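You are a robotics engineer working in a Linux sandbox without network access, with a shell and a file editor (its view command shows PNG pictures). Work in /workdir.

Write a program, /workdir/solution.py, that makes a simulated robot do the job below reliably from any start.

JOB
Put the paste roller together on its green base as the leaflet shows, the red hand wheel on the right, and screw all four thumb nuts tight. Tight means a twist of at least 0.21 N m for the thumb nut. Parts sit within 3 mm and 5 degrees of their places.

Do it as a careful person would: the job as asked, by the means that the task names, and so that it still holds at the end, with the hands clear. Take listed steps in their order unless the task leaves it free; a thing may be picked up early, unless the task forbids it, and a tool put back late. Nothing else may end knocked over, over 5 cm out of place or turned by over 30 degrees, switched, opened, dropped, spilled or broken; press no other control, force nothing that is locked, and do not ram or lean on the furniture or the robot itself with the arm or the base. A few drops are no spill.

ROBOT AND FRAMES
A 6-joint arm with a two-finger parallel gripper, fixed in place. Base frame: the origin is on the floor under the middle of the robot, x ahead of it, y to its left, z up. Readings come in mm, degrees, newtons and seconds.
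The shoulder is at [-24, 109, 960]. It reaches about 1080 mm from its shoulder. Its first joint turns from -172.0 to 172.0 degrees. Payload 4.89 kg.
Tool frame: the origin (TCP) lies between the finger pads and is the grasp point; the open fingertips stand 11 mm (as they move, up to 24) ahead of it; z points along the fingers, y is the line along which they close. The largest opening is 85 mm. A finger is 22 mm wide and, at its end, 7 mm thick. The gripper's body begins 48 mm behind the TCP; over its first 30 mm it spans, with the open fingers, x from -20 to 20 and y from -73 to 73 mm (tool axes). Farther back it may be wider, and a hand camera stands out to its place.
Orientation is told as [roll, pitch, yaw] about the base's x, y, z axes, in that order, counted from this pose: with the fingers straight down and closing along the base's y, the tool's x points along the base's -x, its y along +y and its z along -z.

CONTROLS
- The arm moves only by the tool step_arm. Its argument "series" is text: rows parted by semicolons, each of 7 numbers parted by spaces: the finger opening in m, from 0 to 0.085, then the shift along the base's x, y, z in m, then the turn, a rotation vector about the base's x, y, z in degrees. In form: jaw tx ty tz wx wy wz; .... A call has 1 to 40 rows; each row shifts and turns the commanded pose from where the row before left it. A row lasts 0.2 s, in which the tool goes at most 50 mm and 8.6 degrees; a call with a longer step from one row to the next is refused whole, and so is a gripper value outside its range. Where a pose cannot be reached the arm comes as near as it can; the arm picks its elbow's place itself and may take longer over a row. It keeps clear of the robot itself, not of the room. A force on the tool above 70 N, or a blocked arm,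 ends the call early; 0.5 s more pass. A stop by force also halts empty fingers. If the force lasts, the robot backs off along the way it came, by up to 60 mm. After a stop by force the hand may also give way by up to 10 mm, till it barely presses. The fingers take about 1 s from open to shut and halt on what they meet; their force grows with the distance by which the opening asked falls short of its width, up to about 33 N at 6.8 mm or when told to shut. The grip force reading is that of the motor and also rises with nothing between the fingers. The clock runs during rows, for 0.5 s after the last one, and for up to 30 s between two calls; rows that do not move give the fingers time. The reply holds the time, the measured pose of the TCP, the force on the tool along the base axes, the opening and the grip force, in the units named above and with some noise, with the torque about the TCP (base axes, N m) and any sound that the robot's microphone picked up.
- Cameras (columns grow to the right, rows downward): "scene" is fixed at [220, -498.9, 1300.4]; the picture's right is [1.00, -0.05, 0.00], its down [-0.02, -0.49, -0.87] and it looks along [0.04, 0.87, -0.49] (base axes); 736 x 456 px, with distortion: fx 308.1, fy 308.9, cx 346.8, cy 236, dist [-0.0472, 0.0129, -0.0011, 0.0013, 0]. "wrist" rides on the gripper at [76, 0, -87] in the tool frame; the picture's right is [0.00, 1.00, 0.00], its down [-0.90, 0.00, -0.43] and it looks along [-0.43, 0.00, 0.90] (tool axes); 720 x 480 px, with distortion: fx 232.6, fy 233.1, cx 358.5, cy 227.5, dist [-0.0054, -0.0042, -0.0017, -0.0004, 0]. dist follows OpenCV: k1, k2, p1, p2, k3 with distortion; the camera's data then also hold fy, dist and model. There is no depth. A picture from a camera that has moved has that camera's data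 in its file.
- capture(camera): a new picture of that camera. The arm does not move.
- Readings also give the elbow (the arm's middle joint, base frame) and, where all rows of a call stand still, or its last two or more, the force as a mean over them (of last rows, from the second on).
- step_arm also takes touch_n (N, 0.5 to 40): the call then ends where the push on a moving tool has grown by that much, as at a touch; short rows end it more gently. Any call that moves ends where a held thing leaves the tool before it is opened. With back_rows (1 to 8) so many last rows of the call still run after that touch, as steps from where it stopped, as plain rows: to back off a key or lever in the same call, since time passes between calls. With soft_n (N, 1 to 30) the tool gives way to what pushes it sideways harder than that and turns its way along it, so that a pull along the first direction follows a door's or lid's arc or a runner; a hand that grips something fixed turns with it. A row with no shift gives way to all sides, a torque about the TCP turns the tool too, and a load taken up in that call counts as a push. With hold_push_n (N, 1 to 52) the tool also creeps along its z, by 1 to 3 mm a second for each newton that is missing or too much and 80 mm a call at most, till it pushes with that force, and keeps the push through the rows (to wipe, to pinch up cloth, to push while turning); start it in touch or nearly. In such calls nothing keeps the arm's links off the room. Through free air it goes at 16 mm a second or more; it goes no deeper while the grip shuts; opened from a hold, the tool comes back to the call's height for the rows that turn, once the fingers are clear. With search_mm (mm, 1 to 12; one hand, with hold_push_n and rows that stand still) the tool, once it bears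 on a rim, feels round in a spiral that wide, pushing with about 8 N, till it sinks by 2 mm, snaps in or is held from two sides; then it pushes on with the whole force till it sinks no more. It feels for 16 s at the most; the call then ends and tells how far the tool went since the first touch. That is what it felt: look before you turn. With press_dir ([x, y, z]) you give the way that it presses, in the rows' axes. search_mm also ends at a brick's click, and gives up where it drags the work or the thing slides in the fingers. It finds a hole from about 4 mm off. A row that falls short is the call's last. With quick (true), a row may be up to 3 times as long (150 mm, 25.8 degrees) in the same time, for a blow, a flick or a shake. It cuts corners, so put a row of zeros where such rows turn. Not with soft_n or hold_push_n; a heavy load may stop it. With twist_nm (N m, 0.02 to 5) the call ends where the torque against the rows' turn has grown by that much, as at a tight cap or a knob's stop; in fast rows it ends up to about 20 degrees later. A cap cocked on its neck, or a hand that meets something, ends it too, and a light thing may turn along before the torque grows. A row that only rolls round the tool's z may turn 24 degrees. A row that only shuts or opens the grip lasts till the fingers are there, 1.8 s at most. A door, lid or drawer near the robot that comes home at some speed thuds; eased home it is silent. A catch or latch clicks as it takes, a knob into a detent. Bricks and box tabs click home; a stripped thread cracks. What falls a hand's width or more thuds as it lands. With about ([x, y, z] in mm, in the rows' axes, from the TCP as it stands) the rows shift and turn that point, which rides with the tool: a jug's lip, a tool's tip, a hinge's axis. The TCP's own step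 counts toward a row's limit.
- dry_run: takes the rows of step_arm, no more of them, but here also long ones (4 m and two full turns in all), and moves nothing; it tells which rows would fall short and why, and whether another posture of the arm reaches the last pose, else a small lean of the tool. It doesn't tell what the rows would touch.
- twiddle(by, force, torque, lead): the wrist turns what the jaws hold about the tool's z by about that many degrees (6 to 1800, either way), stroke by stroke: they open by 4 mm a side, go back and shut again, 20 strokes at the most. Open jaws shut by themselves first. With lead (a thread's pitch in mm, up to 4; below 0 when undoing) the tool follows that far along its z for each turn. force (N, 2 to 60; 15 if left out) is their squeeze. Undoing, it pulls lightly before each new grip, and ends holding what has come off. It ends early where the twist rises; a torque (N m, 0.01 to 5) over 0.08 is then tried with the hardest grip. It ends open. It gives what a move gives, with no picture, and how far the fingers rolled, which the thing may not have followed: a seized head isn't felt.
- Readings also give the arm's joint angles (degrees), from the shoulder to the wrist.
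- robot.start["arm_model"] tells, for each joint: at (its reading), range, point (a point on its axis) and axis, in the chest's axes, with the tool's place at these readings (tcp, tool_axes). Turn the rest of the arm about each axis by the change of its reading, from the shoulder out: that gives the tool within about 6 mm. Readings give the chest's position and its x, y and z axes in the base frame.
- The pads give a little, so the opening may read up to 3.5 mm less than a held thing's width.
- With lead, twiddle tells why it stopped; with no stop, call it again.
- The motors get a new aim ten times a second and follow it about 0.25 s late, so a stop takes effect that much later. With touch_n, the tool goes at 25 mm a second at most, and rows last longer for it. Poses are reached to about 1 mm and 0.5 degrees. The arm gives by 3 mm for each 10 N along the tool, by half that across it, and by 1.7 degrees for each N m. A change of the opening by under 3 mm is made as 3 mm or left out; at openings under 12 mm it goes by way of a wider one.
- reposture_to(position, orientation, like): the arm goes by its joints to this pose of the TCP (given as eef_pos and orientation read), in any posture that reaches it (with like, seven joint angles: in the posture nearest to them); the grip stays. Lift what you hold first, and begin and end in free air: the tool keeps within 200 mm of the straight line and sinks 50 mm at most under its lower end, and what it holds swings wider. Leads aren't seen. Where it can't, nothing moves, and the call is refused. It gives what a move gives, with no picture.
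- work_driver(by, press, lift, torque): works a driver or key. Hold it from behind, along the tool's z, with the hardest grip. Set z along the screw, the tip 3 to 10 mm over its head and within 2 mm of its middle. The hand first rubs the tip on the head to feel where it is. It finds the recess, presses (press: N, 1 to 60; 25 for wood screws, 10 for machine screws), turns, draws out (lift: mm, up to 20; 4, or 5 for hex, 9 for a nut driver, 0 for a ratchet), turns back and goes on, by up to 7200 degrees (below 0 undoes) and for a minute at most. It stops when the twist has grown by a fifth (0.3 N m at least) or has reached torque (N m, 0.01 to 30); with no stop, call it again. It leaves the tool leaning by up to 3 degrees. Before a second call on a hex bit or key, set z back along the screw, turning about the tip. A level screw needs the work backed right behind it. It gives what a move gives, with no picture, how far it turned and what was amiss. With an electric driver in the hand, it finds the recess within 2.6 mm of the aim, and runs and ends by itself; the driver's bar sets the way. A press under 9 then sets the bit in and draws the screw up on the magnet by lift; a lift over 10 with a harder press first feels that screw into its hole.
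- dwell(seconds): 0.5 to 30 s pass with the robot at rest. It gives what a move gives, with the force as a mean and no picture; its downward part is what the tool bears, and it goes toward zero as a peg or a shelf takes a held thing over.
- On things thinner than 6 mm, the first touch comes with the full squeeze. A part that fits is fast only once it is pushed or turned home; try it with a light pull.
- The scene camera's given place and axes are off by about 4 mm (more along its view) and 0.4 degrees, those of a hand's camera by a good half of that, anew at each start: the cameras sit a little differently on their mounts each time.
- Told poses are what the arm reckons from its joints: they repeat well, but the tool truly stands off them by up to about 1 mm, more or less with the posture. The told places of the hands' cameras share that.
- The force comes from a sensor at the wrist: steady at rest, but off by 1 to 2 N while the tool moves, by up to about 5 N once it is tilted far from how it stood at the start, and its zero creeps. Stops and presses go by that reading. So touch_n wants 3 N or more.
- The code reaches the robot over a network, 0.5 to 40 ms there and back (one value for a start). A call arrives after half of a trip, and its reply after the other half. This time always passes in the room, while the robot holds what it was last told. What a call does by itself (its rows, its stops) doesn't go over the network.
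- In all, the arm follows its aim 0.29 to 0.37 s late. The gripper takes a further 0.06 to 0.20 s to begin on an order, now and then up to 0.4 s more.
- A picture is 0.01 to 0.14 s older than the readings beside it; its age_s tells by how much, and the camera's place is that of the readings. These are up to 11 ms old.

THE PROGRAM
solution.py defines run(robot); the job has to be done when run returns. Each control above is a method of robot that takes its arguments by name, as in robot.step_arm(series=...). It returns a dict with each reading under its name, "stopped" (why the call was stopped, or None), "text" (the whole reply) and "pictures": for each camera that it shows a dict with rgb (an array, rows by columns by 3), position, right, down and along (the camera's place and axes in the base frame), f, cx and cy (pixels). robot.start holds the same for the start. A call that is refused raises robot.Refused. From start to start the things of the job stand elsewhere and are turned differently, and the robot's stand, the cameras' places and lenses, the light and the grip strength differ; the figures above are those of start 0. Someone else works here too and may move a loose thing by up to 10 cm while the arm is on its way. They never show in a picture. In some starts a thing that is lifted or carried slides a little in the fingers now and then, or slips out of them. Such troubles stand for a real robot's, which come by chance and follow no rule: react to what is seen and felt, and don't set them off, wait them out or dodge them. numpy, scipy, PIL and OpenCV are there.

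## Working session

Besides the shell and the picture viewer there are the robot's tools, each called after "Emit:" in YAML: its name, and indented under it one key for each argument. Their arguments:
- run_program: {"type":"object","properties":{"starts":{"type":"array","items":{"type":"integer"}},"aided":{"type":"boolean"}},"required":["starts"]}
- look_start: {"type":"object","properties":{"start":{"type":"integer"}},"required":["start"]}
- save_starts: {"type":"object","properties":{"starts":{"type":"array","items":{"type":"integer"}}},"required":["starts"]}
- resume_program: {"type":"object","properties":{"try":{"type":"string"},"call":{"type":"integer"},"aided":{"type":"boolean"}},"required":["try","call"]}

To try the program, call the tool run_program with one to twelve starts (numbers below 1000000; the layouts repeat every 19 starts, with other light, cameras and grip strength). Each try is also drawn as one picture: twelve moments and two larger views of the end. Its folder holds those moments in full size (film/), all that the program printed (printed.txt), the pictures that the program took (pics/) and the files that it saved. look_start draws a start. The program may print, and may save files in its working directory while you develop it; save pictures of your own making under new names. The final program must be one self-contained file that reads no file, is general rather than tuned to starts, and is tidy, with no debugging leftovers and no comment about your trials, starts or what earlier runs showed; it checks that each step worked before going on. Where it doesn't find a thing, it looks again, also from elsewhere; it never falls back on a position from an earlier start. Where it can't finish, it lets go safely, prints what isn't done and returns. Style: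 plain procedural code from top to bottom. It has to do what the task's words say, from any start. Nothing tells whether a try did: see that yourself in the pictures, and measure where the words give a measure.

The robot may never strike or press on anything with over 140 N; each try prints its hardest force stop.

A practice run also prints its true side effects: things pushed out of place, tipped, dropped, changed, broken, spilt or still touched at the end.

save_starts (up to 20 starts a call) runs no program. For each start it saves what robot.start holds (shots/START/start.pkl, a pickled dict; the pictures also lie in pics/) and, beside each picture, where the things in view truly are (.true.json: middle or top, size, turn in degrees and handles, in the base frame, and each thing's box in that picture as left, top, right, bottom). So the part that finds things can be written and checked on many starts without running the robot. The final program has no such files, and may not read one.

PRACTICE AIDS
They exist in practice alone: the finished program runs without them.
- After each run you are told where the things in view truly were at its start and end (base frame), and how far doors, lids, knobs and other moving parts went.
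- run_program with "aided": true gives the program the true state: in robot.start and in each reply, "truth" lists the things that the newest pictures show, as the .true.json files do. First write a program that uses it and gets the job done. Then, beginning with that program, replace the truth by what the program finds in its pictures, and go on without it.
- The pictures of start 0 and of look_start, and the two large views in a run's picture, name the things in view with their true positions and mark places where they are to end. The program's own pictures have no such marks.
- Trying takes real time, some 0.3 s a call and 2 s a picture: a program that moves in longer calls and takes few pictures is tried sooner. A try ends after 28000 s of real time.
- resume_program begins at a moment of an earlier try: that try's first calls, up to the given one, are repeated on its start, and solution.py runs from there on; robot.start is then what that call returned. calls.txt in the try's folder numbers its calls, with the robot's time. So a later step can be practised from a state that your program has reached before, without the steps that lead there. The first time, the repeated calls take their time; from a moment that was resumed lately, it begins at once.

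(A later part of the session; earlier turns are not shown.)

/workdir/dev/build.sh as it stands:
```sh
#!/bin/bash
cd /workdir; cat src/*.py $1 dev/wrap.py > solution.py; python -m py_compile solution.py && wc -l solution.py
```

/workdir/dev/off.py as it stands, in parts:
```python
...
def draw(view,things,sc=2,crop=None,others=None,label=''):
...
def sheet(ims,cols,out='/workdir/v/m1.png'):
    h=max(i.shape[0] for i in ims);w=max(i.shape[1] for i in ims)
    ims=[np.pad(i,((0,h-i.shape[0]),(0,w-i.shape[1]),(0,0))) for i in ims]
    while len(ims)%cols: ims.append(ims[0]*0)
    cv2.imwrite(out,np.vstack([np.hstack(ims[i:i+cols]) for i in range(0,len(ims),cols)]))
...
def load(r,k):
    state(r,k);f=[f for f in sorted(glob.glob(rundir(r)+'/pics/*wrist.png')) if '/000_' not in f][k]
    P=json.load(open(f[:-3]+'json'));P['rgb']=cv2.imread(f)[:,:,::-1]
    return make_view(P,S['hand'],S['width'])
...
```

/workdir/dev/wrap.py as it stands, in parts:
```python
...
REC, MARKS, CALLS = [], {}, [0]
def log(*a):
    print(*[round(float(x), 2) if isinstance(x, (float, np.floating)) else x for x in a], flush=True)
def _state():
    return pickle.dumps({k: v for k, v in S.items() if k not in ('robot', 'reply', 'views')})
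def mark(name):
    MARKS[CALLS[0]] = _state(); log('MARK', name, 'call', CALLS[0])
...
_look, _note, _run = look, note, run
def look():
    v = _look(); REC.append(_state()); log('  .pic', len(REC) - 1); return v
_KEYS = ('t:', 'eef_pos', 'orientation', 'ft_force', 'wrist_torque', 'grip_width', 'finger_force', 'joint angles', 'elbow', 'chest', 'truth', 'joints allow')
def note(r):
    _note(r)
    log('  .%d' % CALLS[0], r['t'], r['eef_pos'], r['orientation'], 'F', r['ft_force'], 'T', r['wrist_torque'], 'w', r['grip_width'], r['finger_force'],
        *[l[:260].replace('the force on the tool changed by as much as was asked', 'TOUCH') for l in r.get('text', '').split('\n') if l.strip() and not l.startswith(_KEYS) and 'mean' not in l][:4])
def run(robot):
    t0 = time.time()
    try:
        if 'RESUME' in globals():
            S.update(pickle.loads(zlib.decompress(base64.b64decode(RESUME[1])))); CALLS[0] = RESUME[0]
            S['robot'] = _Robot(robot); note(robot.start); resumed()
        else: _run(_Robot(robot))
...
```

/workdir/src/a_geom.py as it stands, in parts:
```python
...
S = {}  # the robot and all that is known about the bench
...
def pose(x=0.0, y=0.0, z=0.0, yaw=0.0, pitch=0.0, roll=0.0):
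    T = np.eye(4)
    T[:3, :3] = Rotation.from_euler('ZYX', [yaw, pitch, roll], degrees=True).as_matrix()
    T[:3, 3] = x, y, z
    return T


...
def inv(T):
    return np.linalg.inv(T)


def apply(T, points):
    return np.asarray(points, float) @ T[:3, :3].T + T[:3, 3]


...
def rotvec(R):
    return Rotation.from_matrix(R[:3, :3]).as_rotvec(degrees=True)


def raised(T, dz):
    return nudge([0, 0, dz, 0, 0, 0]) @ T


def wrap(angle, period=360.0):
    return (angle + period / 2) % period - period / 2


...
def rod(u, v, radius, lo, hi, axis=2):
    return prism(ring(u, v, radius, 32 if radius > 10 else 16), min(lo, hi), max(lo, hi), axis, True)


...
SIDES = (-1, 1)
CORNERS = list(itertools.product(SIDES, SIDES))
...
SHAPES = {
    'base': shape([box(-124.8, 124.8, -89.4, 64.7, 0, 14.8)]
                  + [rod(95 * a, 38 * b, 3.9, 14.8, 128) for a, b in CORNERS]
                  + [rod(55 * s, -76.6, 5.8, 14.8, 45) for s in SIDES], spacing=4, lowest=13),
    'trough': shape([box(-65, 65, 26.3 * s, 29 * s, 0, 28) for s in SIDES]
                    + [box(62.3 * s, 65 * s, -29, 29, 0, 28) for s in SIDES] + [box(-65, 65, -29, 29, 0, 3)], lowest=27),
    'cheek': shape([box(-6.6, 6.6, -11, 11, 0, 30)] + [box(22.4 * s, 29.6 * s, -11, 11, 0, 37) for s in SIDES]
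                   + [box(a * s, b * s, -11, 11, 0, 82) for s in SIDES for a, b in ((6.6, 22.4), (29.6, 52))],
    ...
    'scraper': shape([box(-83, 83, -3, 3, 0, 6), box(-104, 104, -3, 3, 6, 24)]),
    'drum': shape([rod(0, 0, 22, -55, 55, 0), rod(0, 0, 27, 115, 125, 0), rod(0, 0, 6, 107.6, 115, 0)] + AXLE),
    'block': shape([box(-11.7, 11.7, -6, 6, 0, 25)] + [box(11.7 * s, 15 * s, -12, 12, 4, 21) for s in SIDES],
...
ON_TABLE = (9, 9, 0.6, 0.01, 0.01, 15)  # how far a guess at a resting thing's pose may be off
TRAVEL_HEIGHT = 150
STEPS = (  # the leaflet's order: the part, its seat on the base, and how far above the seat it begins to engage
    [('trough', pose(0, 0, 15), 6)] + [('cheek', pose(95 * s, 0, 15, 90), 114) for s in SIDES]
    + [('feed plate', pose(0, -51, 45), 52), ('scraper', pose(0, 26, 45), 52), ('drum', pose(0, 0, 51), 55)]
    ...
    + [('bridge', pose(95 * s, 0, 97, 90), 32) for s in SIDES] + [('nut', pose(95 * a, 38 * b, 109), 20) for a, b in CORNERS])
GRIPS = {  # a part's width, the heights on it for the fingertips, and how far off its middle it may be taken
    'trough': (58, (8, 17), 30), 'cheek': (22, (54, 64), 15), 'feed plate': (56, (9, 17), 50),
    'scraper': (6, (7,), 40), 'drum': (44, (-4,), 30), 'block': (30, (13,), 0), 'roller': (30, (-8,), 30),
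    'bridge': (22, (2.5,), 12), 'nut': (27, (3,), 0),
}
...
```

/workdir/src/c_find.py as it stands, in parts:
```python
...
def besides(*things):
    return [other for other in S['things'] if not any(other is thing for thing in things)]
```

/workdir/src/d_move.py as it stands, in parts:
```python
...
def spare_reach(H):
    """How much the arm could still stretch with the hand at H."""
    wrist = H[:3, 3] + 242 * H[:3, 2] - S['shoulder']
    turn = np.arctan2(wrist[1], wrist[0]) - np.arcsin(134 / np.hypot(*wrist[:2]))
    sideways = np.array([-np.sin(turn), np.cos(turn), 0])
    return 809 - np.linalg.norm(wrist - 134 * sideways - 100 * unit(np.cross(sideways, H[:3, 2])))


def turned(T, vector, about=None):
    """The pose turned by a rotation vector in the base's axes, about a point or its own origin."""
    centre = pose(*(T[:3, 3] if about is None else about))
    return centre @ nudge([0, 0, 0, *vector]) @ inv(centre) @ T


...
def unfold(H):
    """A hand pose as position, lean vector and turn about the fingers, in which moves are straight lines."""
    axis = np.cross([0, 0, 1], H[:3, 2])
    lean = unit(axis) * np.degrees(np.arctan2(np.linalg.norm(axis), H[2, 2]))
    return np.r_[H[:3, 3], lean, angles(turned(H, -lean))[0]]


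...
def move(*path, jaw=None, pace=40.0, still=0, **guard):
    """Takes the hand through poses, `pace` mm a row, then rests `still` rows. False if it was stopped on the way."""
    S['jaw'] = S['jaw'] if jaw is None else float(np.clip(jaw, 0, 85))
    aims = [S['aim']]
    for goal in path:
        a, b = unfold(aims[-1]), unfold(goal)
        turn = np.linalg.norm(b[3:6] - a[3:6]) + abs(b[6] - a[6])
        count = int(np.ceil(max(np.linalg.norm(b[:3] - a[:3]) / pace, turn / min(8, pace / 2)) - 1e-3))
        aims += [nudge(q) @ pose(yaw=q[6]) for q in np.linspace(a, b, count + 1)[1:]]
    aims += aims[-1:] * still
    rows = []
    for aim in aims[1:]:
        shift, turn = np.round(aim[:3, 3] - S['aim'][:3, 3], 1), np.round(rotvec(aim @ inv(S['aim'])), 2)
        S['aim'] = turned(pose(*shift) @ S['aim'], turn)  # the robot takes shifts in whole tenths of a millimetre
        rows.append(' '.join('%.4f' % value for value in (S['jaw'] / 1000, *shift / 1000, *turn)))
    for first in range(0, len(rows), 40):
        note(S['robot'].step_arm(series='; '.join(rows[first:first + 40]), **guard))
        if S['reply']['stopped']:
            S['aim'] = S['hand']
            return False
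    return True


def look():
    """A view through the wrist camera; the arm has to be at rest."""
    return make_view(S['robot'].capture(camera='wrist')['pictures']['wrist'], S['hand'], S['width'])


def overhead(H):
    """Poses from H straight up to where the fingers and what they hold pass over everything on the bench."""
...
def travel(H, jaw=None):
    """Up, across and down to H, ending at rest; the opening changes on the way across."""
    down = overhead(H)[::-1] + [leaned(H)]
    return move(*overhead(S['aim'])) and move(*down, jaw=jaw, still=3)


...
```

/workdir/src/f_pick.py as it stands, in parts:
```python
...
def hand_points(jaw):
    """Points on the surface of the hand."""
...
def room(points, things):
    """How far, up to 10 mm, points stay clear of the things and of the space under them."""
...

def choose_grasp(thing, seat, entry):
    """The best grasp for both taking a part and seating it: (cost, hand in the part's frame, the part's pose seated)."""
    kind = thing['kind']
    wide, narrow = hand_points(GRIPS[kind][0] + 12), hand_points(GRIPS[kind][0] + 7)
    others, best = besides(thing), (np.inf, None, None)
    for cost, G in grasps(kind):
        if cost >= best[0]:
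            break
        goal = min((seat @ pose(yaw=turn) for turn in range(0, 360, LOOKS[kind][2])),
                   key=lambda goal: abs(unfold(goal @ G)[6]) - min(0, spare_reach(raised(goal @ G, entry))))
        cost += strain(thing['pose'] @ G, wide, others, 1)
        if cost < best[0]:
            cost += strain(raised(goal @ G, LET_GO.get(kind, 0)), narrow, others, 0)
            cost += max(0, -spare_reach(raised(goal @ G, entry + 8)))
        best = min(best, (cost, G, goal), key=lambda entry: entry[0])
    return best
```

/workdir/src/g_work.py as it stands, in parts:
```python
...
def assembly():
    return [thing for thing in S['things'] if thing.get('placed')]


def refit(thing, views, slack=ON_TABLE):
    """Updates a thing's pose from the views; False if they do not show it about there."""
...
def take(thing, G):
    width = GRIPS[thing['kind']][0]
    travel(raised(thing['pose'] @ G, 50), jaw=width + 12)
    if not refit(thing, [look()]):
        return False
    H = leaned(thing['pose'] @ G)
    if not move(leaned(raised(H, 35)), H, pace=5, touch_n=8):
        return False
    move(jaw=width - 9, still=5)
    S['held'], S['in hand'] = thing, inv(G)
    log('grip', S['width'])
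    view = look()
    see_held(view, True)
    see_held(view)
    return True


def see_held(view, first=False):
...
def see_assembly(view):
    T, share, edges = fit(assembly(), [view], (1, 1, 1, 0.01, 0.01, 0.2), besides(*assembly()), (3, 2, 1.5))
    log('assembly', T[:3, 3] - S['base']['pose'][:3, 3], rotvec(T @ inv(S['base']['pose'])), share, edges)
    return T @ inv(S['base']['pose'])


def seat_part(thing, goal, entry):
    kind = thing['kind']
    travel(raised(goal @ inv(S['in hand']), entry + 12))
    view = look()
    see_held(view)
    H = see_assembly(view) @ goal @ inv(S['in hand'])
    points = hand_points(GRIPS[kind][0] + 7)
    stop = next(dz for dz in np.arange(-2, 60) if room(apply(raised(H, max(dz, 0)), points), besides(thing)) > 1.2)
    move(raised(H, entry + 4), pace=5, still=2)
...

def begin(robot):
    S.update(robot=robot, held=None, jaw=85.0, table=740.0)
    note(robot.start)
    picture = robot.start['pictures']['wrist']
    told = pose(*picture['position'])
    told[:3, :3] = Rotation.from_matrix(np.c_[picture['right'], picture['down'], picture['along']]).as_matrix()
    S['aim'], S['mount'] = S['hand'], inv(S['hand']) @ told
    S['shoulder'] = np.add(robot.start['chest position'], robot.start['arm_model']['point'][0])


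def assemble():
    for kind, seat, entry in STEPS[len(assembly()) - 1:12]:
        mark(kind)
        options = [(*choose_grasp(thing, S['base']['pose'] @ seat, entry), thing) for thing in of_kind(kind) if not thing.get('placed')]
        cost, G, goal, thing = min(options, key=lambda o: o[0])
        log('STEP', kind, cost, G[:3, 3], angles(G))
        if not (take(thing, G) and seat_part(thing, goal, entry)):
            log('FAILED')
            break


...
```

```bash
cd /workdir
python - <<'E'
p='/workdir/src/a_geom.py';s=open(p).read()
old=s[s.index("    [('trough', pose(0, 0, 15), 6)]"):s.index("GRIPS = {")]
new='''    [('trough', pose(0, 0, 16), 6)] + [('cheek', pose(95 * s, 0, 16, 90), 113) for s in SIDES]
    + [('feed plate', pose(0, -51, 45), 53), ('scraper', pose(0, 26, 45), 53), ('drum', pose(0, 0, 52), 55)]
    + [('block', pose(95 * s, 0, 58), 40) for s in SIDES] + [('roller', pose(0, 0, 89), 18)]
    + [('bridge', pose(95 * s, 0, 98, 90), 31) for s in SIDES] + [('nut', pose(95 * a, 38 * b, 110), 19) for a, b in CORNERS])
'''
s=s.replace(old,new).replace("64.7, 0, 14.8)","64.7, 0, 15.5)").replace("3.9, 14.8, 128)","3.9, 15.5, 128.5)").replace("5.8, 14.8, 45)","5.8, 15.5, 45)").replace("-11, 11, 0, 37)","-11, 11, 0, 35.5)")
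open(p,'w').write(s)

p='/workdir/src/d_move.py';s=open(p).read()
s=s.replace("""        turn = np.linalg.norm(b[3:6] - a[3:6]) + abs(b[6] - a[6])
        count = int(np.ceil(max(np.linalg.norm(b[:3] - a[:3]) / pace, turn / min(8, pace / 2)) - 1e-3))
""","""        spin = 22 if guard.get('quick') else min(7, pace / 2)
        count = int(np.ceil(max(np.linalg.norm(b[:3] - a[:3]) / pace, np.linalg.norm(b[3:] - a[3:]) / spin) - 1e-3))
""")
open(p,'w').write(s)

p='/workdir/src/f_pick.py';s=open(p).read()
s=s.replace('''def choose_grasp(''','''def sweep(H, stud):
    """The hand poses, 6 degrees apart and clockwise about a stud, that join on to H and that the arm reaches."""
    def onward(step):
        poses = (turned(H, [0, 0, step * k], stud) for k in range(1, 40))
        return list(itertools.takewhile(lambda P: spare_reach(P) >= 0 and abs(unfold(P)[6]) < 115, poses))
    return onward(6)[::-1] + [H] + onward(-6)


def choose_grasp(''')
s=s.replace('''            cost += max(0, -spare_reach(raised(goal @ G, entry + 8)))
''','''            cost += max(0, -spare_reach(raised(goal @ G, entry + 8)))
            cost += max(0, 19 - len(sweep(raised(goal @ G, 8), seat[:3, 3]))) if kind == 'nut' else 0
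''')
open(p,'w').write(s)

p='/workdir/src/g_work.py';s=open(p).read()
a=s.index('def seat_part');b=s.index('def begin')
s=s[:a]+'''def lower(H, stop):
    """Lowers the held part to `stop` mm above the hand pose H, feeling for the way in where it catches."""
    for attempt in range(5):
        before = S['hand'][2, 3]
        move(raised(H, stop - 1.5), pace=3, touch_n=7)
        log('down', stop, S['hand'][:3, 3] - H[:3, 3], rotvec(inv(H) @ S['hand']))
        if S['hand'][2, 3] - H[2, 3] < stop + 2.5:
            return True
        if S['hand'][2, 3] > before - 1.5:
            look()
            mark('stuck')
            move(still=2, hold_push_n=8, search_mm=3, press_dir=[0, 0, -1])
            S['aim'] = S['hand']
            log('searched', S['hand'][:3, 3] - H[:3, 3], rotvec(inv(H) @ S['hand']))
            if S['hand'][2, 3] > before - 3:
                return False
            H = pose(*S['hand'][:2, 3] - H[:2, 3]) @ H
    return False


def twist(stud):
    """The torque in N m with which a nut resists being tightened."""
    lever = (S['hand'][:3, 3] - stud) / 1000
    return S['reply']['wrist_torque'][2] + np.cross(lever, S['reply']['ft_force'])[2]


def screw(stud):
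    """Turns the held nut down its stud, stroke by stroke. True once it has twice borne well over the twist asked for."""
    width, turn = GRIPS['nut'][0], 0
    arc = sweep(S['aim'], stud)
    at = int(np.argmin([np.linalg.norm(rotvec(H @ inv(S['aim']))) for H in arc]))
    while turn < 3300:
        quick = bool(S['aim'][2, 2] > 0.9999)
        path = [raised(H, -0.7 - PITCH * min(turn + 6 * k, 2000) / 360) for k, H in enumerate(arc[at:])]
        fast = quick and turn < 1600
        if not move(*(path[-1:] if fast else path), twist_nm=0.25, quick=fast):
            firm = 0
            for _ in range(12):
                move(turned(S['aim'], [0, 0, -3], stud), still=2)
                firm += twist(stud) > 0.36
                log('twist', turn, twist(stud))
                if firm == 2:
                    return True
        turn += 6 * (len(path) - 1)
        at = (len(arc) - 1) % 6
        move(jaw=width + 8, still=1)
        back = [raised(H, -0.7 - PITCH * min(turn, 2000) / 360) for H in arc[at:][::-1]]
        move(*(back[-1:] if quick else back), quick=quick)
        move(jaw=width - 9, still=1)
    return False


def seat_part(thing, goal, entry):
    kind = thing['kind']
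    for attempt in range(2):
        if attempt:
            move(raised(S['aim'], raised(goal @ inv(S['in hand']), entry + 12)[2, 3] - S['aim'][2, 3]), pace=5, still=3)
        elif not travel(raised(goal @ inv(S['in hand']), entry + 12)):
            mark('lost')
            look()
            return False
        view = look()
        see_held(view)
        H = see_assembly(view) @ goal @ inv(S['in hand'])
        points = hand_points(GRIPS[kind][0] + 7)
        stop = next(dz for dz in range(7 * (kind == 'nut'), 60) if room(apply(raised(H, dz), points), besides(thing)) > 1.2)
        stop += 2 * (stop > 0 and kind != 'nut')
        move(raised(H, entry + 4), pace=5, still=2)
        if lower(H, stop):
            break
    else:
        return False
    if kind == 'nut':
        stud = (S['aim'] @ S['in hand'])[:3, 3]
        move(pose(*S['aim'][:3, 3] - H[:3, 3]) @ H, still=1)
        if not screw(stud):
            return False
    move(jaw=GRIPS[kind][0] + 7, still=2)
    S['held'], thing['pose'], thing['placed'] = None, goal, True
    move(*overhead(S['aim']))
    move(jaw=85, still=2)
    return refit(thing, [look()], (2, 2, 2, 2, 2, 2))


'''+s[b:]
s=s.replace("    return T @ inv(S['base']['pose'])\n","    return raised(T, S['base']['pose'][2, 3] - T[2, 3]) @ inv(S['base']['pose'])\n")
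s=s.replace("STEPS[len(assembly()) - 1:12]","STEPS[len(assembly()) - 1:]").replace("move(jaw=width - 9, still=5)","move(jaw=width - 9, still=2)")
open(p,'w').write(s)
p='/workdir/src/a_geom.py';s=open(p).read()
s=s.replace("TRAVEL_HEIGHT = 150\n","TRAVEL_HEIGHT = 150\nPITCH = 1.25  # of the studs' thread\n").replace("rod(0, 0, 27, 115, 125, 0)","rod(0, 0, 27.5, 115, 125, 0)")
open(p,'w').write(s)

p='/workdir/dev/wrap.py';s=open(p).read()
s=s.replace('''    v = _look(); REC.append(_state()); log('  .pic', len(REC) - 1); return v
''','''    v = _look(); REC.append(_state()); log('  .pic', len(REC) - 1)
    for t in S.get('truth', []):
        c = np.array(t['centre']); key = (t['name'], *t['centre'], t['yaw'], t['tilt'])
        if S.get('held') and S['held']['kind'] in t['name'] and np.linalg.norm(c - S['hand'][:3, 3]) < 70 and 'base' not in t['name']:
            T = S['hand'] @ S['in hand']; k = SHAPES[S['held']['kind']]['corners']; e = c - apply(T, (k.min(0) + k.max(0)) / 2)
            if np.abs(e).max() > 1.6 or t['tilt']: log('TRUE held off', e @ S['hand'][:3, :3], 'tilt', t['tilt'])
        elif not any(k[0] == key[0] and np.abs(np.subtract(k[1:4], key[1:4])).max() < 2.5 and k[5] == key[5] for k in SEEN):
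            if len(SEEN) > 15: log('TRUE new', key, 'rel', apply(inv(S['base']['pose']), c) if 'base' in S else '')
            SEEN.append(key)
    return v
SEEN = []
''')
open(p,'w').write(s)
E
dev/build.sh
```

```text
873 solution.py
```

Emit:
run_program:
  starts: [0,1,2,3]
  aided: true

```text
start 0: the program ran to its end; ended at 348 s after 173 calls; force stops 0; side effects: glr bridge1 is still touched; picture: runs/017_start0/film.png
truly, at the start (base frame, mm): paste roller base middle [788.0, 159.0, 804.0], turned -93.0 degrees; side cheek middle [760.0, -13.0, 781.0], turned -83.0 degrees; bearing block middle [671.0, 119.0, 753.0], turned -89.0 degrees; bridge middle [658.0, -208.0, 746.0], turned 52.0 degrees; side cheek middle [738.0, -90.0, 781.0], turned -75.0 degrees; bearing block middle [640.0, 35.0, 753.0], turned 165.0 degrees; bridge middle [571.0, -62.0, 746.0], turned -108.0 degrees; paste trough middle [631.0, 228.0, 754.0], turned 101.0 degrees; feed plate middle [832.0, -218.0, 753.0], turned 173.0 degrees; paste drum middle [736.0, 470.0, 772.0], turned -8.0 degrees; rubber roller middle [717.0, 396.0, 772.0], turned -8.0 degrees; scraper middle [710.0, 343.0, 762.0], turned -8.0 degrees; thumb nut middle [518.0, 326.0, 747.0], turned -81.0 degrees; thumb nut middle [537.0, 189.0, 747.0], turned 14.0 degrees; thumb nut middle [617.0, 99.0, 747.0], turned -128.0 degrees; thumb nut middle [580.0, 35.0, 747.0], turned 49.0 degrees
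truly, at the end (base frame, mm): paste roller base middle [788.0, 159.0, 804.0], turned -93.0 degrees; side cheek middle [805.0, 253.0, 797.0], turned -93.0 degrees; bearing block middle [805.0, 253.0, 810.0], turned -93.0 degrees; bridge middle [658.0, -208.0, 746.0], turned 52.0 degrees; side cheek middle [795.0, 63.0, 797.0], turned -93.0 degrees; bearing block middle [795.0, 63.0, 810.0], turned 87.0 degrees; bridge middle [804.0, 252.0, 844.0], turned -93.0 degrees; paste trough middle [800.0, 159.0, 770.0], turned -93.0 degrees; feed plate middle [749.0, 161.0, 798.0], turned -93.0 degrees; paste drum middle [799.0, 149.0, 792.0], turned -93.0 degrees; rubber roller middle [800.0, 158.0, 829.0], turned 87.0 degrees; scraper middle [826.0, 157.0, 797.0], turned 87.0 degrees; thumb nut middle [518.0, 326.0, 747.0], turned -81.0 degrees; thumb nut middle [537.0, 189.0, 747.0], turned 14.0 degrees; thumb nut middle [617.0, 99.0, 747.0], turned -128.0 degrees; thumb nut middle [580.0, 35.0, 747.0], turned 49.0 degrees

  .pic 50
TRUE held off [-0.04 -0.83 -3.7 ] tilt 0
held bridge [ 0.16  0.01 -2.27] [ 0.   -0.28 -0.  ] 0.72 92
assembly [-0.34  0.21  0.11] [ 0.    0.   -0.15] 0.63 869
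  .162 323.4 [805.3, 253.6, 899.9] [0.2, 0.1, -3.1] F [-0.4, -0.6, -0.7] T [0.08, -0.04, 0.02] w 21.9 32.3
  .163 326.9 [805.8, 253.9, 868.2] [0.2, 0.0, -3.1] F [-0.3, 0.2, -0.2] T [-0.04, -0.12, 0.04] w 21.9 32.5 stopped in row 13: TOUCH; the commanded pose now lies on the row's line, as far along as the tool got
down 0 [ 0.36 -0.24  3.12] [ 0.19 -0.02  0.06]
  .164 328.2 [805.7, 253.9, 868.2] [0.2, 0.0, -3.1] F [-0.6, 0.0, 0.4] T [-0.03, -0.14, 0.02] w 21.9 32.5 stopped in row 2: TOUCH; the commanded pose now lies on the row's line, as far along as the tool got
down 0 [ 0.26 -0.24  3.12] [ 0.19 -0.02  0.06]
  .pic 51
TRUE held off [-0.87 -0.97 -3.8 ] tilt 0
MARK stuck call 165
  .166 333.2 [804.1, 252.7, 867.9] [0.3, -0.7, -3.1] F [0.3, 0.0, 0.1] T [0.1, -0.07, 0.01] w 21.9 32.1 the tool went since the first touch: [-1.4, -1.0, -0.4] stopped in row 2: it sank and bears again, or is held from two sides; the commanded pose is now the measured one
searched [-1.34 -1.44  2.82] [ 0.29 -0.72  0.06]
  .167 336.3 [804.2, 252.8, 907.8] [0.3, -0.5, -3.1] F [-0.6, -0.3, -1.1] T [0.04, -0.06, 0.01] w 21.9 32.2
  .pic 52
TRUE held off [-0.59 -0.88 -3.4 ] tilt 0
held bridge [ 0.23  0.01 -1.76] [ 0.   -0.52 -0.01] 0.62 92
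assembly [-0.07  0.11  0.05] [ 0.    0.   -0.17] 0.63 832
  .169 337.9 [805.9, 254.4, 900.1] [-0.1, 0.2, -3.1] F [-0.6, -0.7, -1.3] T [0.09, -0.08, 0.03] w 21.9 32.9
  .170 341.4 [805.8, 253.7, 867.7] [0.0, -0.2, -3.1] F [-0.8, -0.2, 0.4] T [0.01, -0.07, 0.03] w 21.9 32.4 stopped in row 13: TOUCH; the commanded pose now lies on the row's line, as far along as the tool got
down 0 [ 0.05 -0.33  2.62] [-0.01 -0.22  0.08]
  .171 342.7 [806.0, 253.8, 867.6] [0.0, -0.1, -3.2] F [-0.7, -0.3, 1.5] T [0.01, 0.11, 0.03] w 21.9 32.6 stopped in row 2: TOUCH; the commanded pose now lies on the row's line, as far along as the tool got
down 0 [ 0.25 -0.23  2.52] [-0.01 -0.12 -0.02]
  .pic 53
TRUE held off [-0.22 -0.75 -3.2 ] tilt 0
MARK stuck call 172
  .173 347.7 [804.1, 252.7, 867.3] [0.3, -0.2, -3.1] F [0.6, -0.1, -0.4] T [0.12, -0.03, 0.01] w 21.9 32.1 the tool went since the first touch: [-1.7, -1.2, -0.2] stopped in row 2: it sank and bears again, or is held from two sides; the commanded pose is now the measured one
searched [-1.65 -1.33  2.22] [ 0.29 -0.22  0.08]
FAILED
real 432.15 cpu 46.43

start 1: the program ran to its end; ended at 1338 s after 601 calls; force stops 0; side effects: none; picture: runs/017_start1/film.png
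truly, at the start (base frame, mm): paste roller base middle [926.0, 80.0, 804.0], turned -87.0 degrees; side cheek middle [950.0, -92.0, 781.0], turned -90.0 degrees; bearing block middle [804.0, -8.0, 753.0], turned 122.0 degrees; bridge middle [759.0, -112.0, 746.0], turned 170.0 degrees; side cheek middle [978.0, -188.0, 781.0], turned -86.0 degrees; bearing block middle [755.0, -24.0, 753.0], turned -76.0 degrees; bridge middle [832.0, -136.0, 746.0], turned 16.0 degrees; paste trough middle [767.0, 155.0, 754.0], turned -91.0 degrees; feed plate middle [776.0, -243.0, 753.0], turned 176.0 degrees; paste drum middle [827.0, 390.0, 772.0], turned -4.0 degrees; rubber roller middle [814.0, 315.0, 772.0], turned -4.0 degrees; scraper middle [810.0, 261.0, 762.0], turned -4.0 degrees; thumb nut middle [694.0, 187.0, 747.0], turned -167.0 degrees; thumb nut middle [754.0, 56.0, 747.0], turned -87.0 degrees; thumb nut middle [682.0, 61.0, 747.0], turned -107.0 degrees; thumb nut middle [691.0, -15.0, 747.0], turned -70.0 degrees
truly, at the end (base frame, mm): paste roller base middle [926.0, 80.0, 804.0], turned -87.0 degrees; side cheek middle [932.0, 175.0, 797.0], turned -87.0 degrees; bridge middle [944.0, -14.0, 844.0], turned 93.0 degrees; side cheek middle [943.0, -14.0, 797.0], turned -87.0 degrees; bearing block middle [943.0, -15.0, 810.0], turned -87.0 degrees; bridge middle [932.0, 175.0, 844.0], turned 94.0 degrees; paste trough middle [938.0, 81.0, 770.0], turned 93.0 degrees; feed plate middle [887.0, 78.0, 798.0], turned -87.0 degrees; paste drum middle [938.0, 71.0, 792.0], turned -87.0 degrees; rubber roller middle [938.0, 80.0, 829.0], turned -87.0 degrees; scraper middle [964.0, 82.0, 797.0], turned -87.0 degrees; thumb nut middle [971.0, 178.0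, 857.0], turned 148.0 degrees; thumb nut middle [895.0, 173.0, 857.0], turned -128.0 degrees; thumb nut middle [982.0, -12.0, 857.0], turned -134.0 degrees; thumb nut middle [906.0, -16.0, 857.0], turned -98.0 degrees; leaflet middle [1139.0, 76.0, 873.0], turned -89.0 degrees
9.3, -13.8, 878.7] [-0.1, -10.1, 45.4] F [0.7, 0.3, 0.8] T [-0.04, 0.07, 0.03] w 35.1 0.1
  .582 1298.4 [979.3, -13.7, 878.7] [-0.1, -10.1, 45.5] F [1.0, 0.6, 1.2] T [-0.1, 0.03, 0.05] w 28.0 33.7
  .583 1302.9 [980.2, -7.9, 878.2] [0.0, -10.5, -62.4] F [2.2, -3.2, 0.3] T [-0.12, 0.06, 0.0] w 28.0 33.7
  .584 1304.3 [980.2, -7.8, 878.1] [-0.1, -10.5, -62.3] F [0.5, 0.2, 0.0] T [-0.03, 0.04, -0.04] w 34.9 0.1
  .585 1308.7 [979.0, -13.9, 878.6] [-0.2, -10.1, 45.5] F [1.0, 0.0, 1.2] T [0.01, 0.13, 0.03] w 34.9 0.1
  .586 1309.9 [978.9, -13.9, 878.6] [-0.2, -10.1, 45.4] F [1.7, -0.6, 1.1] T [-0.01, 0.13, 0.04] w 27.2 31.7
  .587 1314.4 [979.9, -7.4, 878.2] [0.1, -10.1, -62.6] F [0.1, -1.7, 0.5] T [0.1, 0.09, 0.0] w 27.2 32.2
  .588 1316.0 [979.9, -7.5, 878.2] [0.1, -10.1, -62.7] F [0.9, -0.4, 0.3] T [0.04, 0.1, -0.03] w 34.9 0.1
  .589 1320.4 [979.1, -13.6, 878.2] [-0.1, -10.0, 45.3] F [0.1, 0.7, 1.7] T [-0.12, -0.01, -0.01] w 34.9 0.1
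  .590 1321.6 [979.2, -13.7, 878.4] [-0.1, -10.0, 45.2] F [0.6, 0.8, 1.6] T [-0.18, 0.03, 0.0] w 27.2 31.9
  .591 1325.9 [979.3, -8.1, 878.2] [0.1, -10.4, -51.3] F [1.8, -1.1, 0.6] T [-0.05, -0.1, -0.26] w 26.0 35.2 stopped in row 18: the torque grew by the amount asked; the commanded pose is now the measured one
  .592 1327.1 [979.4, -8.0, 878.2] [0.0, -10.4, -53.3] F [-0.6, -0.3, 1.3] T [0.15, 0.18, 0.17] w 25.6 35.3
twist 2100 0.17
  .593 1328.3 [979.6, -7.9, 878.2] [0.0, -10.4, -56.1] F [-1.4, 0.1, 1.5] T [0.11, 0.05, 0.23] w 26.0 35.2
twist 2100 0.23
  .594 1329.6 [979.8, -7.8, 878.2] [-0.1, -10.3, -58.9] F [-2.1, 0.2, 1.2] T [-0.06, 0.02, 0.31] w 26.0 35.2
twist 2100 0.32
  .595 1330.8 [980.0, -7.8, 878.2] [-0.1, -10.3, -62.0] F [-1.5, 0.0, 0.6] T [-0.06, 0.31, 0.37] w 26.0 35.3
twist 2100 0.37
  .596 1332.0 [980.2, -7.7, 878.2] [-0.2, -10.3, -65.0] F [-2.4, 0.6, 1.5] T [-0.02, 0.08, 0.29] w 26.0 35.2
twist 2100 0.3
  .597 1333.2 [980.4, -7.7, 878.2] [-0.3, -10.3, -67.9] F [-1.5, -0.2, 1.1] T [0.01, 0.34, 0.41] w 26.0 35.3
twist 2100 0.42
  .598 1334.6 [980.0, -7.6, 878.4] [0.1, -10.3, -68.6] F [-0.2, 0.3, 0.8] T [0.01, -0.04, -0.02] w 34.0 0.1
  .599 1335.7 [980.7, -7.8, 919.5] [2.8, -11.3, -69.1] F [1.1, 0.2, 0.1] T [0.0, 0.11, -0.04] w 34.0 0.1
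  .600 1337.5 [980.4, -7.5, 920.1] [2.9, -11.3, -69.1] F [0.9, 0.1, 0.1] T [-0.02, 0.08, -0.04] w 85.3 0.1
  .pic 71
TRUE new ('thumb nut', 982.0, -12.0, 857.0, -134.0, 0) rel [ 95.93  38.15 116.97]
refit nut [-0.05  0.35  0.01] [ 1.02 -0.29  0.54] 0.63 40
real 2077.49 cpu 69.8

start 2: the program ran to its end; ended at 491 s after 254 calls; force stops 0; side effects: none; picture: runs/017_start2/film.png
truly, at the start (base frame, mm): paste roller base middle [734.0, 167.0, 804.0], turned -86.0 degrees; side cheek middle [699.0, -56.0, 781.0], turned -174.0 degrees; bearing block middle [507.0, -120.0, 753.0], turned 16.0 degrees; bridge middle [562.0, -57.0, 746.0], turned -81.0 degrees; side cheek middle [799.0, -153.0, 781.0], turned 70.0 degrees; bearing block middle [476.0, 254.0, 753.0], turned 99.0 degrees; bridge middle [610.0, -143.0, 746.0], turned -96.0 degrees; paste trough middle [572.0, 176.0, 754.0], turned -93.0 degrees; feed plate middle [574.0, -250.0, 753.0], turned 13.0 degrees; paste drum middle [669.0, 470.0, 772.0], turned -4.0 degrees; rubber roller middle [655.0, 395.0, 772.0], turned -4.0 degrees; scraper middle [651.0, 341.0, 762.0], turned -4.0 degrees; thumb nut middle [537.0, 285.0, 747.0], turned -136.0 degrees; thumb nut middle [479.0, 178.0, 747.0], turned -170.0 degrees; thumb nut middle [495.0, 2.0, 747.0], turned -28.0 degrees; thumb nut middle [612.0, 27.0, 747.0], turned -177.0 degrees
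truly, at the end (base frame, mm): paste roller base middle [734.0, 167.0, 804.0], turned -86.0 degrees; side cheek middle [753.0, 73.0, 797.0], turned -86.0 degrees; bearing block middle [753.0, 73.0, 810.0], turned 94.0 degrees; bridge middle [753.0, 73.0, 844.0], turned -86.0 degrees; side cheek middle [740.0, 262.0, 797.0], turned 94.0 degrees; bearing block middle [740.0, 262.0, 810.0], turned 94.0 degrees; bridge middle [740.0, 263.0, 844.0], turned -86.0 degrees; paste trough middle [746.0, 168.0, 770.0], turned 94.0 degrees; feed plate middle [696.0, 165.0, 798.0], turned -86.0 degrees; paste drum middle [747.0, 159.0, 792.0], turned -86.0 degrees; rubber roller middle [746.0, 168.0, 829.0], turned -86.0 degrees; scraper middle [773.0, 170.0, 797.0], turned -86.0 degrees; thumb nut middle [702.0, 260.0, 857.0], turned -164.0 degrees; thumb nut middle [479.0, 178.0, 747.0], turned -170.0 degrees; thumb nut middle [582.0, -39.0, 747.0], turned -35.0 degrees; thumb nut middle [612.0, 27.0, 747.0], turned -177.0 degrees
, 0.0, 0.2] T [0.01, -0.19, 0.3] w 27.2 30.1
twist 2040 0.3
  .236 462.0 [701.3, 260.0, 877.2] [-0.1, 0.0, -60.3] F [-0.1, 0.4, 0.3] T [0.02, -0.2, 0.26] w 27.6 29.7
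twist 2040 0.26
  .237 463.2 [701.3, 260.1, 877.1] [-0.1, 0.0, -63.6] F [-0.9, 0.1, 0.3] T [0.02, -0.14, 0.21] w 27.6 30.0
twist 2040 0.21
  .238 464.4 [701.2, 260.1, 877.1] [-0.1, 0.0, -66.3] F [-0.7, 0.6, 1.6] T [-0.15, 0.14, 0.23] w 28.0 30.2
twist 2040 0.23
  .239 465.6 [701.2, 260.2, 877.1] [-0.1, 0.0, -69.6] F [1.1, 0.8, 0.3] T [-0.08, 0.04, 0.22] w 28.0 29.2
twist 2040 0.22
  .240 466.8 [701.2, 260.2, 877.0] [-0.1, 0.0, -72.4] F [-0.8, 0.2, 1.6] T [-0.09, 0.21, 0.1] w 28.0 29.5
twist 2040 0.1
  .241 468.1 [701.2, 260.3, 877.0] [-0.1, 0.0, -75.7] F [-0.6, 0.2, 0.6] T [0.06, -0.21, 0.09] w 28.0 29.8
twist 2040 0.09
  .242 469.7 [701.2, 260.3, 877.0] [-0.1, 0.0, -75.7] F [-0.1, 0.2, 0.5] T [-0.02, -0.02, 0.0] w 34.8 0.1
  .243 472.1 [701.8, 260.1, 877.3] [0.2, 0.0, 105.8] F [-0.1, 0.2, 0.3] T [-0.03, -0.02, 0.0] w 34.8 0.1
  .244 473.3 [701.3, 260.0, 877.5] [0.3, 0.0, 105.8] F [-1.3, -0.3, 0.3] T [-0.07, 0.18, 0.02] w 28.0 27.0
  .245 475.4 [701.3, 260.3, 877.3] [0.3, 0.0, 85.9] F [-0.8, 1.5, 0.1] T [-0.1, -0.05, -0.26] w 26.0 28.9 stopped in row 6: the torque grew by the amount asked; the commanded pose is now the measured one
  .246 476.7 [701.3, 260.3, 877.3] [0.2, 0.0, 84.2] F [0.2, 0.2, -0.1] T [0.07, -0.19, 0.36] w 26.0 27.6
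twist 2256 0.36
  .247 477.9 [701.2, 260.8, 877.4] [0.2, 0.0, 81.2] F [-0.7, 0.9, 1.5] T [-0.17, 0.04, 0.5] w 26.4 27.9
twist 2256 0.5
  .248 479.1 [701.1, 260.0, 877.4] [0.2, -0.1, 78.2] F [-0.9, 0.1, 0.6] T [-0.07, -0.09, 0.37] w 26.8 29.7
twist 2256 0.37
  .249 480.3 [701.1, 260.1, 877.4] [0.2, -0.1, 77.6] F [0.0, 0.5, 0.2] T [-0.06, -0.01, -0.01] w 33.6 0.1
  .250 481.3 [700.7, 260.1, 920.4] [0.2, -0.1, 77.6] F [0.1, 0.3, 0.1] T [-0.04, 0.02, -0.01] w 33.6 0.0
  .251 483.1 [700.7, 260.2, 920.2] [0.2, -0.1, 77.7] F [-0.2, 0.0, -0.1] T [0.01, -0.02, -0.01] w 84.8 0.1
  .pic 58
TRUE new ('thumb nut', 702.0, 260.0, 857.0, -164.0, 0) rel [-94.92 -37.01 116.98]
refit nut [-0.03 -0.32  1.04] [ 1.11 -0.36  0.41] 0.57 40
MARK nut call 252
STEP nut 1.05 [ 0.    0.   26.91] [-36.  -0.   0.]
  .253 490.5 [494.2, 0.8, 817.2] [0.2, -0.1, -14.0] F [0.3, 0.4, 0.4] T [-0.06, 0.03, 0.01] w 39.6 0.1
  .pic 59
TRUE new ('thumb nut', 582.0, -39.0, 747.0, -35.0, 0) rel [ 194.9  -177.73    6.98]
refit nut [-1.46  2.04 -0.01] [-0.   -0.    0.84] 0.04 56
FAILED
real 635.99 cpu 53.64

start 3: the program ran to its end; ended at 272 s after 132 calls; force stops 0; side effects: none; picture: runs/017_start3/film.png
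truly, at the start (base frame, mm): paste roller base middle [784.0, 141.0, 804.0], turned -91.0 degrees; side cheek middle [726.0, -253.0, 781.0], turned 82.0 degrees; bearing block middle [726.0, -45.0, 753.0], turned -84.0 degrees; bridge middle [637.0, -35.0, 746.0], turned 121.0 degrees; side cheek middle [876.0, -117.0, 781.0], turned -91.0 degrees; bearing block middle [804.0, -33.0, 753.0], turned 57.0 degrees; bridge middle [580.0, -101.0, 746.0], turned -90.0 degrees; paste trough middle [629.0, 194.0, 754.0], turned -104.0 degrees; feed plate middle [724.0, -177.0, 753.0], turned -1.0 degrees; paste drum middle [675.0, 442.0, 772.0], turned 11.0 degrees; rubber roller middle [681.0, 366.0, 772.0], turned 11.0 degrees; scraper middle [691.0, 313.0, 762.0], turned 11.0 degrees; thumb nut middle [535.0, 280.0, 747.0], turned -121.0 degrees; thumb nut middle [538.0, 196.0, 747.0], turned 105.0 degrees; thumb nut middle [543.0, 137.0, 747.0], turned -62.0 degrees; thumb nut middle [575.0, 54.0, 747.0], turned -73.0 degrees
truly, at the end (base frame, mm): paste roller base middle [784.0, 141.0, 804.0], turned -91.0 degrees; side cheek middle [795.0, 46.0, 797.0], turned 89.0 degrees; bearing block middle [797.0, 236.0, 811.0], turned -91.0 degrees; bridge middle [637.0, -35.0, 746.0], turned 121.0 degrees; side cheek middle [797.0, 236.0, 797.0], turned -91.0 degrees; bearing block middle [795.0, -96.0, 753.0], turned -75.0 degrees; bridge middle [580.0, -101.0, 746.0], turned -90.0 degrees; paste trough middle [796.0, 141.0, 770.0], turned -91.0 degrees; feed plate middle [745.0, 142.0, 798.0], turned -91.0 degrees; paste drum middle [796.0, 133.0, 792.0], turned -91.0 degrees; rubber roller middle [681.0, 366.0, 772.0], turned 11.0 degrees; scraper middle [822.0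, 141.0, 797.0], turned 89.0 degrees; thumb nut middle [535.0, 280.0, 747.0], turned -121.0 degrees; thumb nut middle [538.0, 196.0, 747.0], turned 105.0 degrees; thumb nut middle [543.0, 137.0, 747.0], turned -62.0 degrees; thumb nut middle [575.0, 54.0, 747.0], turned -73.0 degrees
.1] [0.2, -0.2, 6.2] F [0.1, -0.3, 0.5] T [0.04, 0.01, 0.01] w 42.1 0.2
  .pic 36
refit block [ 0.47 -0.26  0.3 ] [ 0.   -0.   -0.39] 0.94 154
  .114 245.5 [726.0, -44.8, 777.3] [0.2, -0.2, 5.7] F [-0.1, 0.0, 0.6] T [-0.01, -0.01, 0.01] w 42.1 0.1
  .115 247.4 [725.9, -44.8, 777.3] [0.2, -0.2, 5.7] F [-0.2, -0.3, 0.5] T [0.01, -0.02, 0.0] w 30.5 22.9
grip 30.5
  .pic 37
held block [-0.19  0.03 -0.15] [-0.03 -0.    0.02] 0.81 116
held block [ 0.33  0.01 -0.51] [ 0.  -0.2  0. ] 0.78 116
  .117 249.0 [725.6, -44.6, 926.5] [0.2, -0.2, 5.7] F [0.0, -0.1, -1.1] T [0.0, 0.0, -0.01] w 30.5 23.1
  .118 252.1 [797.0, 236.0, 886.7] [0.0, -0.4, -0.6] F [-0.2, 0.3, -0.5] T [-0.06, -0.03, 0.0] w 30.5 23.1
  .pic 38
held block [ 0.07 -0.01 -0.05] [-0.   0.8  0. ] 0.84 116
assembly [-0.12 -0.05  0.99] [-0.   -0.   -0.11] 0.72 957
  .120 253.7 [797.1, 235.8, 878.4] [0.0, -0.4, -0.6] F [0.5, 0.2, -0.6] T [-0.03, 0.07, 0.01] w 30.5 22.9
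  .121 257.6 [797.2, 235.9, 835.1] [0.1, -0.4, -0.6] F [-0.4, -0.4, 3.8] T [0.01, 0.06, 0.01] w 30.5 23.3
down 0 [-0.21  0.19  0.88] [ 0.08 -0.4   0.16]
  .122 258.9 [797.4, 235.7, 833.1] [0.1, -0.4, -1.1] F [0.1, 0.0, 0.2] T [0.0, 0.0, 0.01] w 36.7 0.1
  .123 260.2 [797.5, 235.6, 919.9] [0.1, -0.4, -1.1] F [-0.1, 0.0, -0.1] T [0.0, -0.01, -0.01] w 36.7 0.1
  .124 262.1 [797.5, 235.7, 920.0] [0.1, -0.3, -1.1] F [-0.1, 0.1, -0.1] T [-0.03, -0.01, 0.0] w 84.8 0.0
  .pic 39
TRUE new ('bearing block', 797.0, 236.0, 811.0, -91.0, 0) rel [-95.2   -0.17  71.59]
refit block [ 0.   -0.14  0.78] [ 0.49 -0.46 -0.07] 0.95 65
MARK block call 125
STEP block 1.66 [-0.   -4.9  38.71] [-90.  15.   0.]
  .126 265.7 [806.8, -35.1, 828.9] [0.1, 14.8, -32.1] F [-0.3, -0.3, -0.8] T [0.04, -0.01, 0.01] w 42.4 0.1
  .pic 40
refit block [0.59 0.03 0.25] [ 0.    0.   -0.54] 0.83 126
  .128 268.4 [807.8, -35.3, 779.3] [0.1, 14.8, -32.6] F [-0.8, -0.3, -0.8] T [0.04, -0.08, 0.0] w 42.4 0.0
  .129 269.9 [807.7, -35.3, 779.3] [0.1, 14.8, -32.6] F [-0.8, 0.1, -0.7] T [0.0, -0.08, 0.01] w 30.5 22.5
grip 30.5
  .pic 41
held block [ 0.01 -0.01  0.03] [-0.02 -0.03 -0.02] 0.8 118
held block [-0.38 -0.   -0.22] [-0.   -1.93 -0.  ] 0.81 118
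  .131 271.5 [807.5, -35.5, 928.8] [0.1, 14.8, -32.6] F [-0.6, -0.2, -1.1] T [0.04, -0.03, -0.02] w 21.3 0.1 stopped in row 4: the held thing left the tool; the commanded pose is now the measured one
MARK lost call 131
  .pic 42
TRUE new ('bearing block', 795.0, -96.0, 753.0, -75.0, 180) rel [236.8    1.52  13.59]
FAILED
real 316.52 cpu 45.95
```

```bash
cd /workdir; for d in runs/017_*; do echo $d; grep -E 'TRUE held|FAILED|real|MARK (stuck|lost)|Error' $d/printed.txt | cut -c1-150; grep STEP $d/printed.txt | tail -1; done
```

```text
runs/017_start0
TRUE held off [-0.93  0.54 -1.68] tilt 0
TRUE held off [-0.7  -1.13 -0.72] tilt 1
MARK stuck call 63
TRUE held off [-0.04 -0.83 -3.7 ] tilt 0
TRUE held off [-0.87 -0.97 -3.8 ] tilt 0
MARK stuck call 165
TRUE held off [-0.59 -0.88 -3.4 ] tilt 0
TRUE held off [-0.22 -0.75 -3.2 ] tilt 0
MARK stuck call 172
FAILED
real 432.15 cpu 46.43
STEP bridge 1.01 [ 0.    0.   26.73] [180.  -0.   0.]
runs/017_start1
TRUE held off [-2.39 -0.69 -0.73] tilt 0
MARK stuck call 64
TRUE held off [ 0.9  -0.1  -0.38] tilt 2
TRUE held off [ 0.76 -0.26 -1.09] tilt 1
TRUE held off [-49.52  11.71   0.07] tilt 0
real 2077.49 cpu 69.8
STEP nut 2.78 [-2.62  1.9  28.46] [-36. -10.   0.]
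runs/017_start2
TRUE held off [-0.17  0.08 -0.11] tilt 1
TRUE held off [ 0.7  -0.14 -0.66] tilt 1
TRUE held off [ 1.05 -0.63 -1.97] tilt 0
FAILED
real 635.99 cpu 53.64
STEP nut 1.05 [ 0.    0.   26.91] [-36.  -0.   0.]
runs/017_start3
TRUE held off [-0.43  0.25  0.69] tilt 2
MARK stuck call 34
MARK lost call 131
FAILED
real 316.52 cpu 45.95
STEP block 1.66 [-0.   -4.9  38.71] [-90.  15.   0.]
```

```bash
cd /workdir
for s in 1 2; do grep -B1 '^twist' runs/017_start$s/printed.txt | grep -v '^--' | awk '/^  \./{for(i=1;i<=NF;i++) if($i=="w") w=$(i+1)} /^twist/{ if($2!=p) printf "\n%s:", $2; p=$2; printf " %s(%s)", $3, w}'; done; echo; grep -B2 -A2 'TRUE held' runs/017_start[012]/printed.txt | grep -E 'TRUE|held ' | cut -c10-130; grep -h STEP runs/017_start1/printed.txt
```

```text
2040: 0.13(27.6) 0.28(27.6) 0.25(27.6) 0.27(27.6) 0.17(28.0) 0.21(28.0) 0.13(27.6) 0.15(27.6) 0.06(27.2) -0.05(26.7) -0.06(26.5) 0.06(26.0)
2256: 0.1(27.6) 0.02(27.6) -0.01(27.2) -0.05(26.7) -0.1(26.5) 0.12(26.0) 0.2(25.6) 0.26(25.6) 0.29(26.0) 0.4(26.0) 0.36(26.0)
2184: 0.28(27.6) 0.29(27.6) 0.22(28.0) 0.26(28.0) 0.22(28.0) 0.21(28.0) 0.16(27.6) 0.1(27.6) 0.03(27.2) -0.05(26.7) -0.1(26.5) 0.14(26.0)
2256: 0.4(26.7) 0.42(26.7)
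2040: 0.31(27.6) 0.4(27.6) 0.32(27.6) 0.28(27.6) 0.32(28.0) 0.32(28.0) 0.25(28.0) 0.23(27.6) 0.16(27.6) -0.01(27.2) 0.05(26.7) -0.11(26.5)
2256: 0.37(26.5) 0.44(26.5)
2100: 0.17(25.6) 0.23(26.0) 0.32(26.0) 0.37(26.0) 0.3(26.0) 0.42(26.0)
2040: 0.3(26.4) 0.27(26.4) 0.33(26.4) 0.36(26.4) 0.3(26.8) 0.3(27.2) 0.26(27.6) 0.21(27.6) 0.23(28.0) 0.22(28.0) 0.1(28.0) 0.09(28.0)
2256: 0.36(26.0) 0.5(26.4) 0.37(26.8)
start0/printed.txt:TRUE held off [-0.93  0.54 -1.68] tilt 0
start0/printed.txt-held trough [0.53 0.06 0.34] [ 0.01 -0.26 -0.  ] 0.55 188
start0/printed.txt:TRUE held off [-0.7  -1.13 -0.72] tilt 1
start0/printed.txt-held cheek [ 0.36  0.01 -0.6 ] [-0.   -0.57 -0.01] 0.74 155
start0/printed.txt:TRUE held off [-0.04 -0.83 -3.7 ] tilt 0
start0/printed.txt-held bridge [ 0.16  0.01 -2.27] [ 0.   -0.28 -0.  ] 0.72 92
start0/printed.txt:TRUE held off [-0.87 -0.97 -3.8 ] tilt 0
start0/printed.txt-  .166 333.2 [804.1, 252.7, 867.9] [0.3, -0.7, -3.1] F [0.3, 0.0, 0.1] T [0.1, -0.07, 0.01] w 21.9 32.
start0/printed.txt:TRUE held off [-0.59 -0.88 -3.4 ] tilt 0
start0/printed.txt-held bridge [ 0.23  0.01 -1.76] [ 0.   -0.52 -0.01] 0.62 92
start0/printed.txt:TRUE held off [-0.22 -0.75 -3.2 ] tilt 0
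start0/printed.txt-  .173 347.7 [804.1, 252.7, 867.3] [0.3, -0.2, -3.1] F [0.6, -0.1, -0.4] T [0.12, -0.03, 0.01] w 21.9 
start1/printed.txt:TRUE held off [-2.39 -0.69 -0.73] tilt 0
start1/printed.txt-held trough [-0.5   0.08 -0.1 ] [ 0.   -0.04 -0.14] 0.66 184
start1/printed.txt-held trough [-0.05  0.    0.  ] [-0.   -0.05 -0.  ] 0.66 184
start1/printed.txt:TRUE held off [ 0.9  -0.1  -0.38] tilt 2
start1/printed.txt-held scraper [-2.22 -0.03 -0.83] [-0.   -2.81  0.01] 0.99 82
start1/printed.txt:TRUE held off [ 0.76 -0.26 -1.09] tilt 1
start1/printed.txt-held drum [ 0.22  0.01 -0.51] [ 0.   -0.5   0.02] 0.75 146
start1/printed.txt:TRUE held off [-49.52  11.71   0.07] tilt 0
start1/printed.txt-held block [0.73 0.03 0.07] [-0.01 -0.02  0.01] 0.76 116
start1/printed.txt-held block [-0.02  0.01 -0.15] [ 0.  -0.6 -0. ] 0.79 101
start2/printed.txt:TRUE held off [-0.17  0.08 -0.11] tilt 1
start2/printed.txt-held feed plate [0.2  0.01 0.17] [ 0.    0.04 -0.03] 0.94 112
start2/printed.txt:TRUE held off [ 0.7  -0.14 -0.66] tilt 1
start2/printed.txt-held roller [-0.03 -0.    0.2 ] [-0.    0.29  0.01] 0.61 146
start2/printed.txt:TRUE held off [ 1.05 -0.63 -1.97] tilt 0
start2/printed.txt-held bridge [ 0.41 -0.03 -0.67] [-0.    0.14 -0.15] 0.89 93
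start2/printed.txt-held bridge [ 0.12  0.   -0.08] [ 0.    0.29 -0.  ] 0.89 92
STEP trough 1.91 [ 0.    0.   27.27] [ 0. -0.  0.]
STEP cheek 0.5 [-0.93  0.   79.1 ] [ 0. -5.  0.]
STEP cheek 1.0 [-1.91  0.   79.78] [  0. -10.   0.]
STEP feed plate 1.08 [ 0.    0.   28.72] [180.  -0.   0.]
STEP scraper 6.01 [ 0.    0.   31.51] [180.  -0.   0.]
STEP drum 1.08 [ 0.    0.   17.96] [ 0. -0.  0.]
STEP block 0.15 [ 0.    0.   36.67] [-90.  -0.   0.]
STEP block 0.4 [ 0.    0.   36.67] [-90.  -0.   0.]
STEP roller 0.93 [ 0.    0.   15.67] [180.  -0.   0.]
STEP bridge 1.63 [ 0.    0.   26.73] [180.  -0.   0.]
STEP bridge 1.71 [ 0.    0.   26.73] [ 0. -0.  0.]
STEP nut 1.17 [ 0.    0.   26.91] [-36.  -0.   0.]
STEP nut 2.03 [-3.24  0.   28.46] [  0. -10.   0.]
STEP nut 2.54 [ 1.28 -0.93 27.78] [-36.   5.   0.]
STEP nut 2.78 [-2.62  1.9  28.46] [-36. -10.   0.]
```

```bash
cd /workdir/dev; python - <<'E'
from off import *
ims=[]
for r,k in (('017_3',42),('017_0',49),('017_0',50),('017_2',58)):
    v=load(r,k); ims.append(draw(v,[],2,(160,150,560,450),label=r+':%d'%k))
sheet(ims,2)
E
```

```text
(no output)
```

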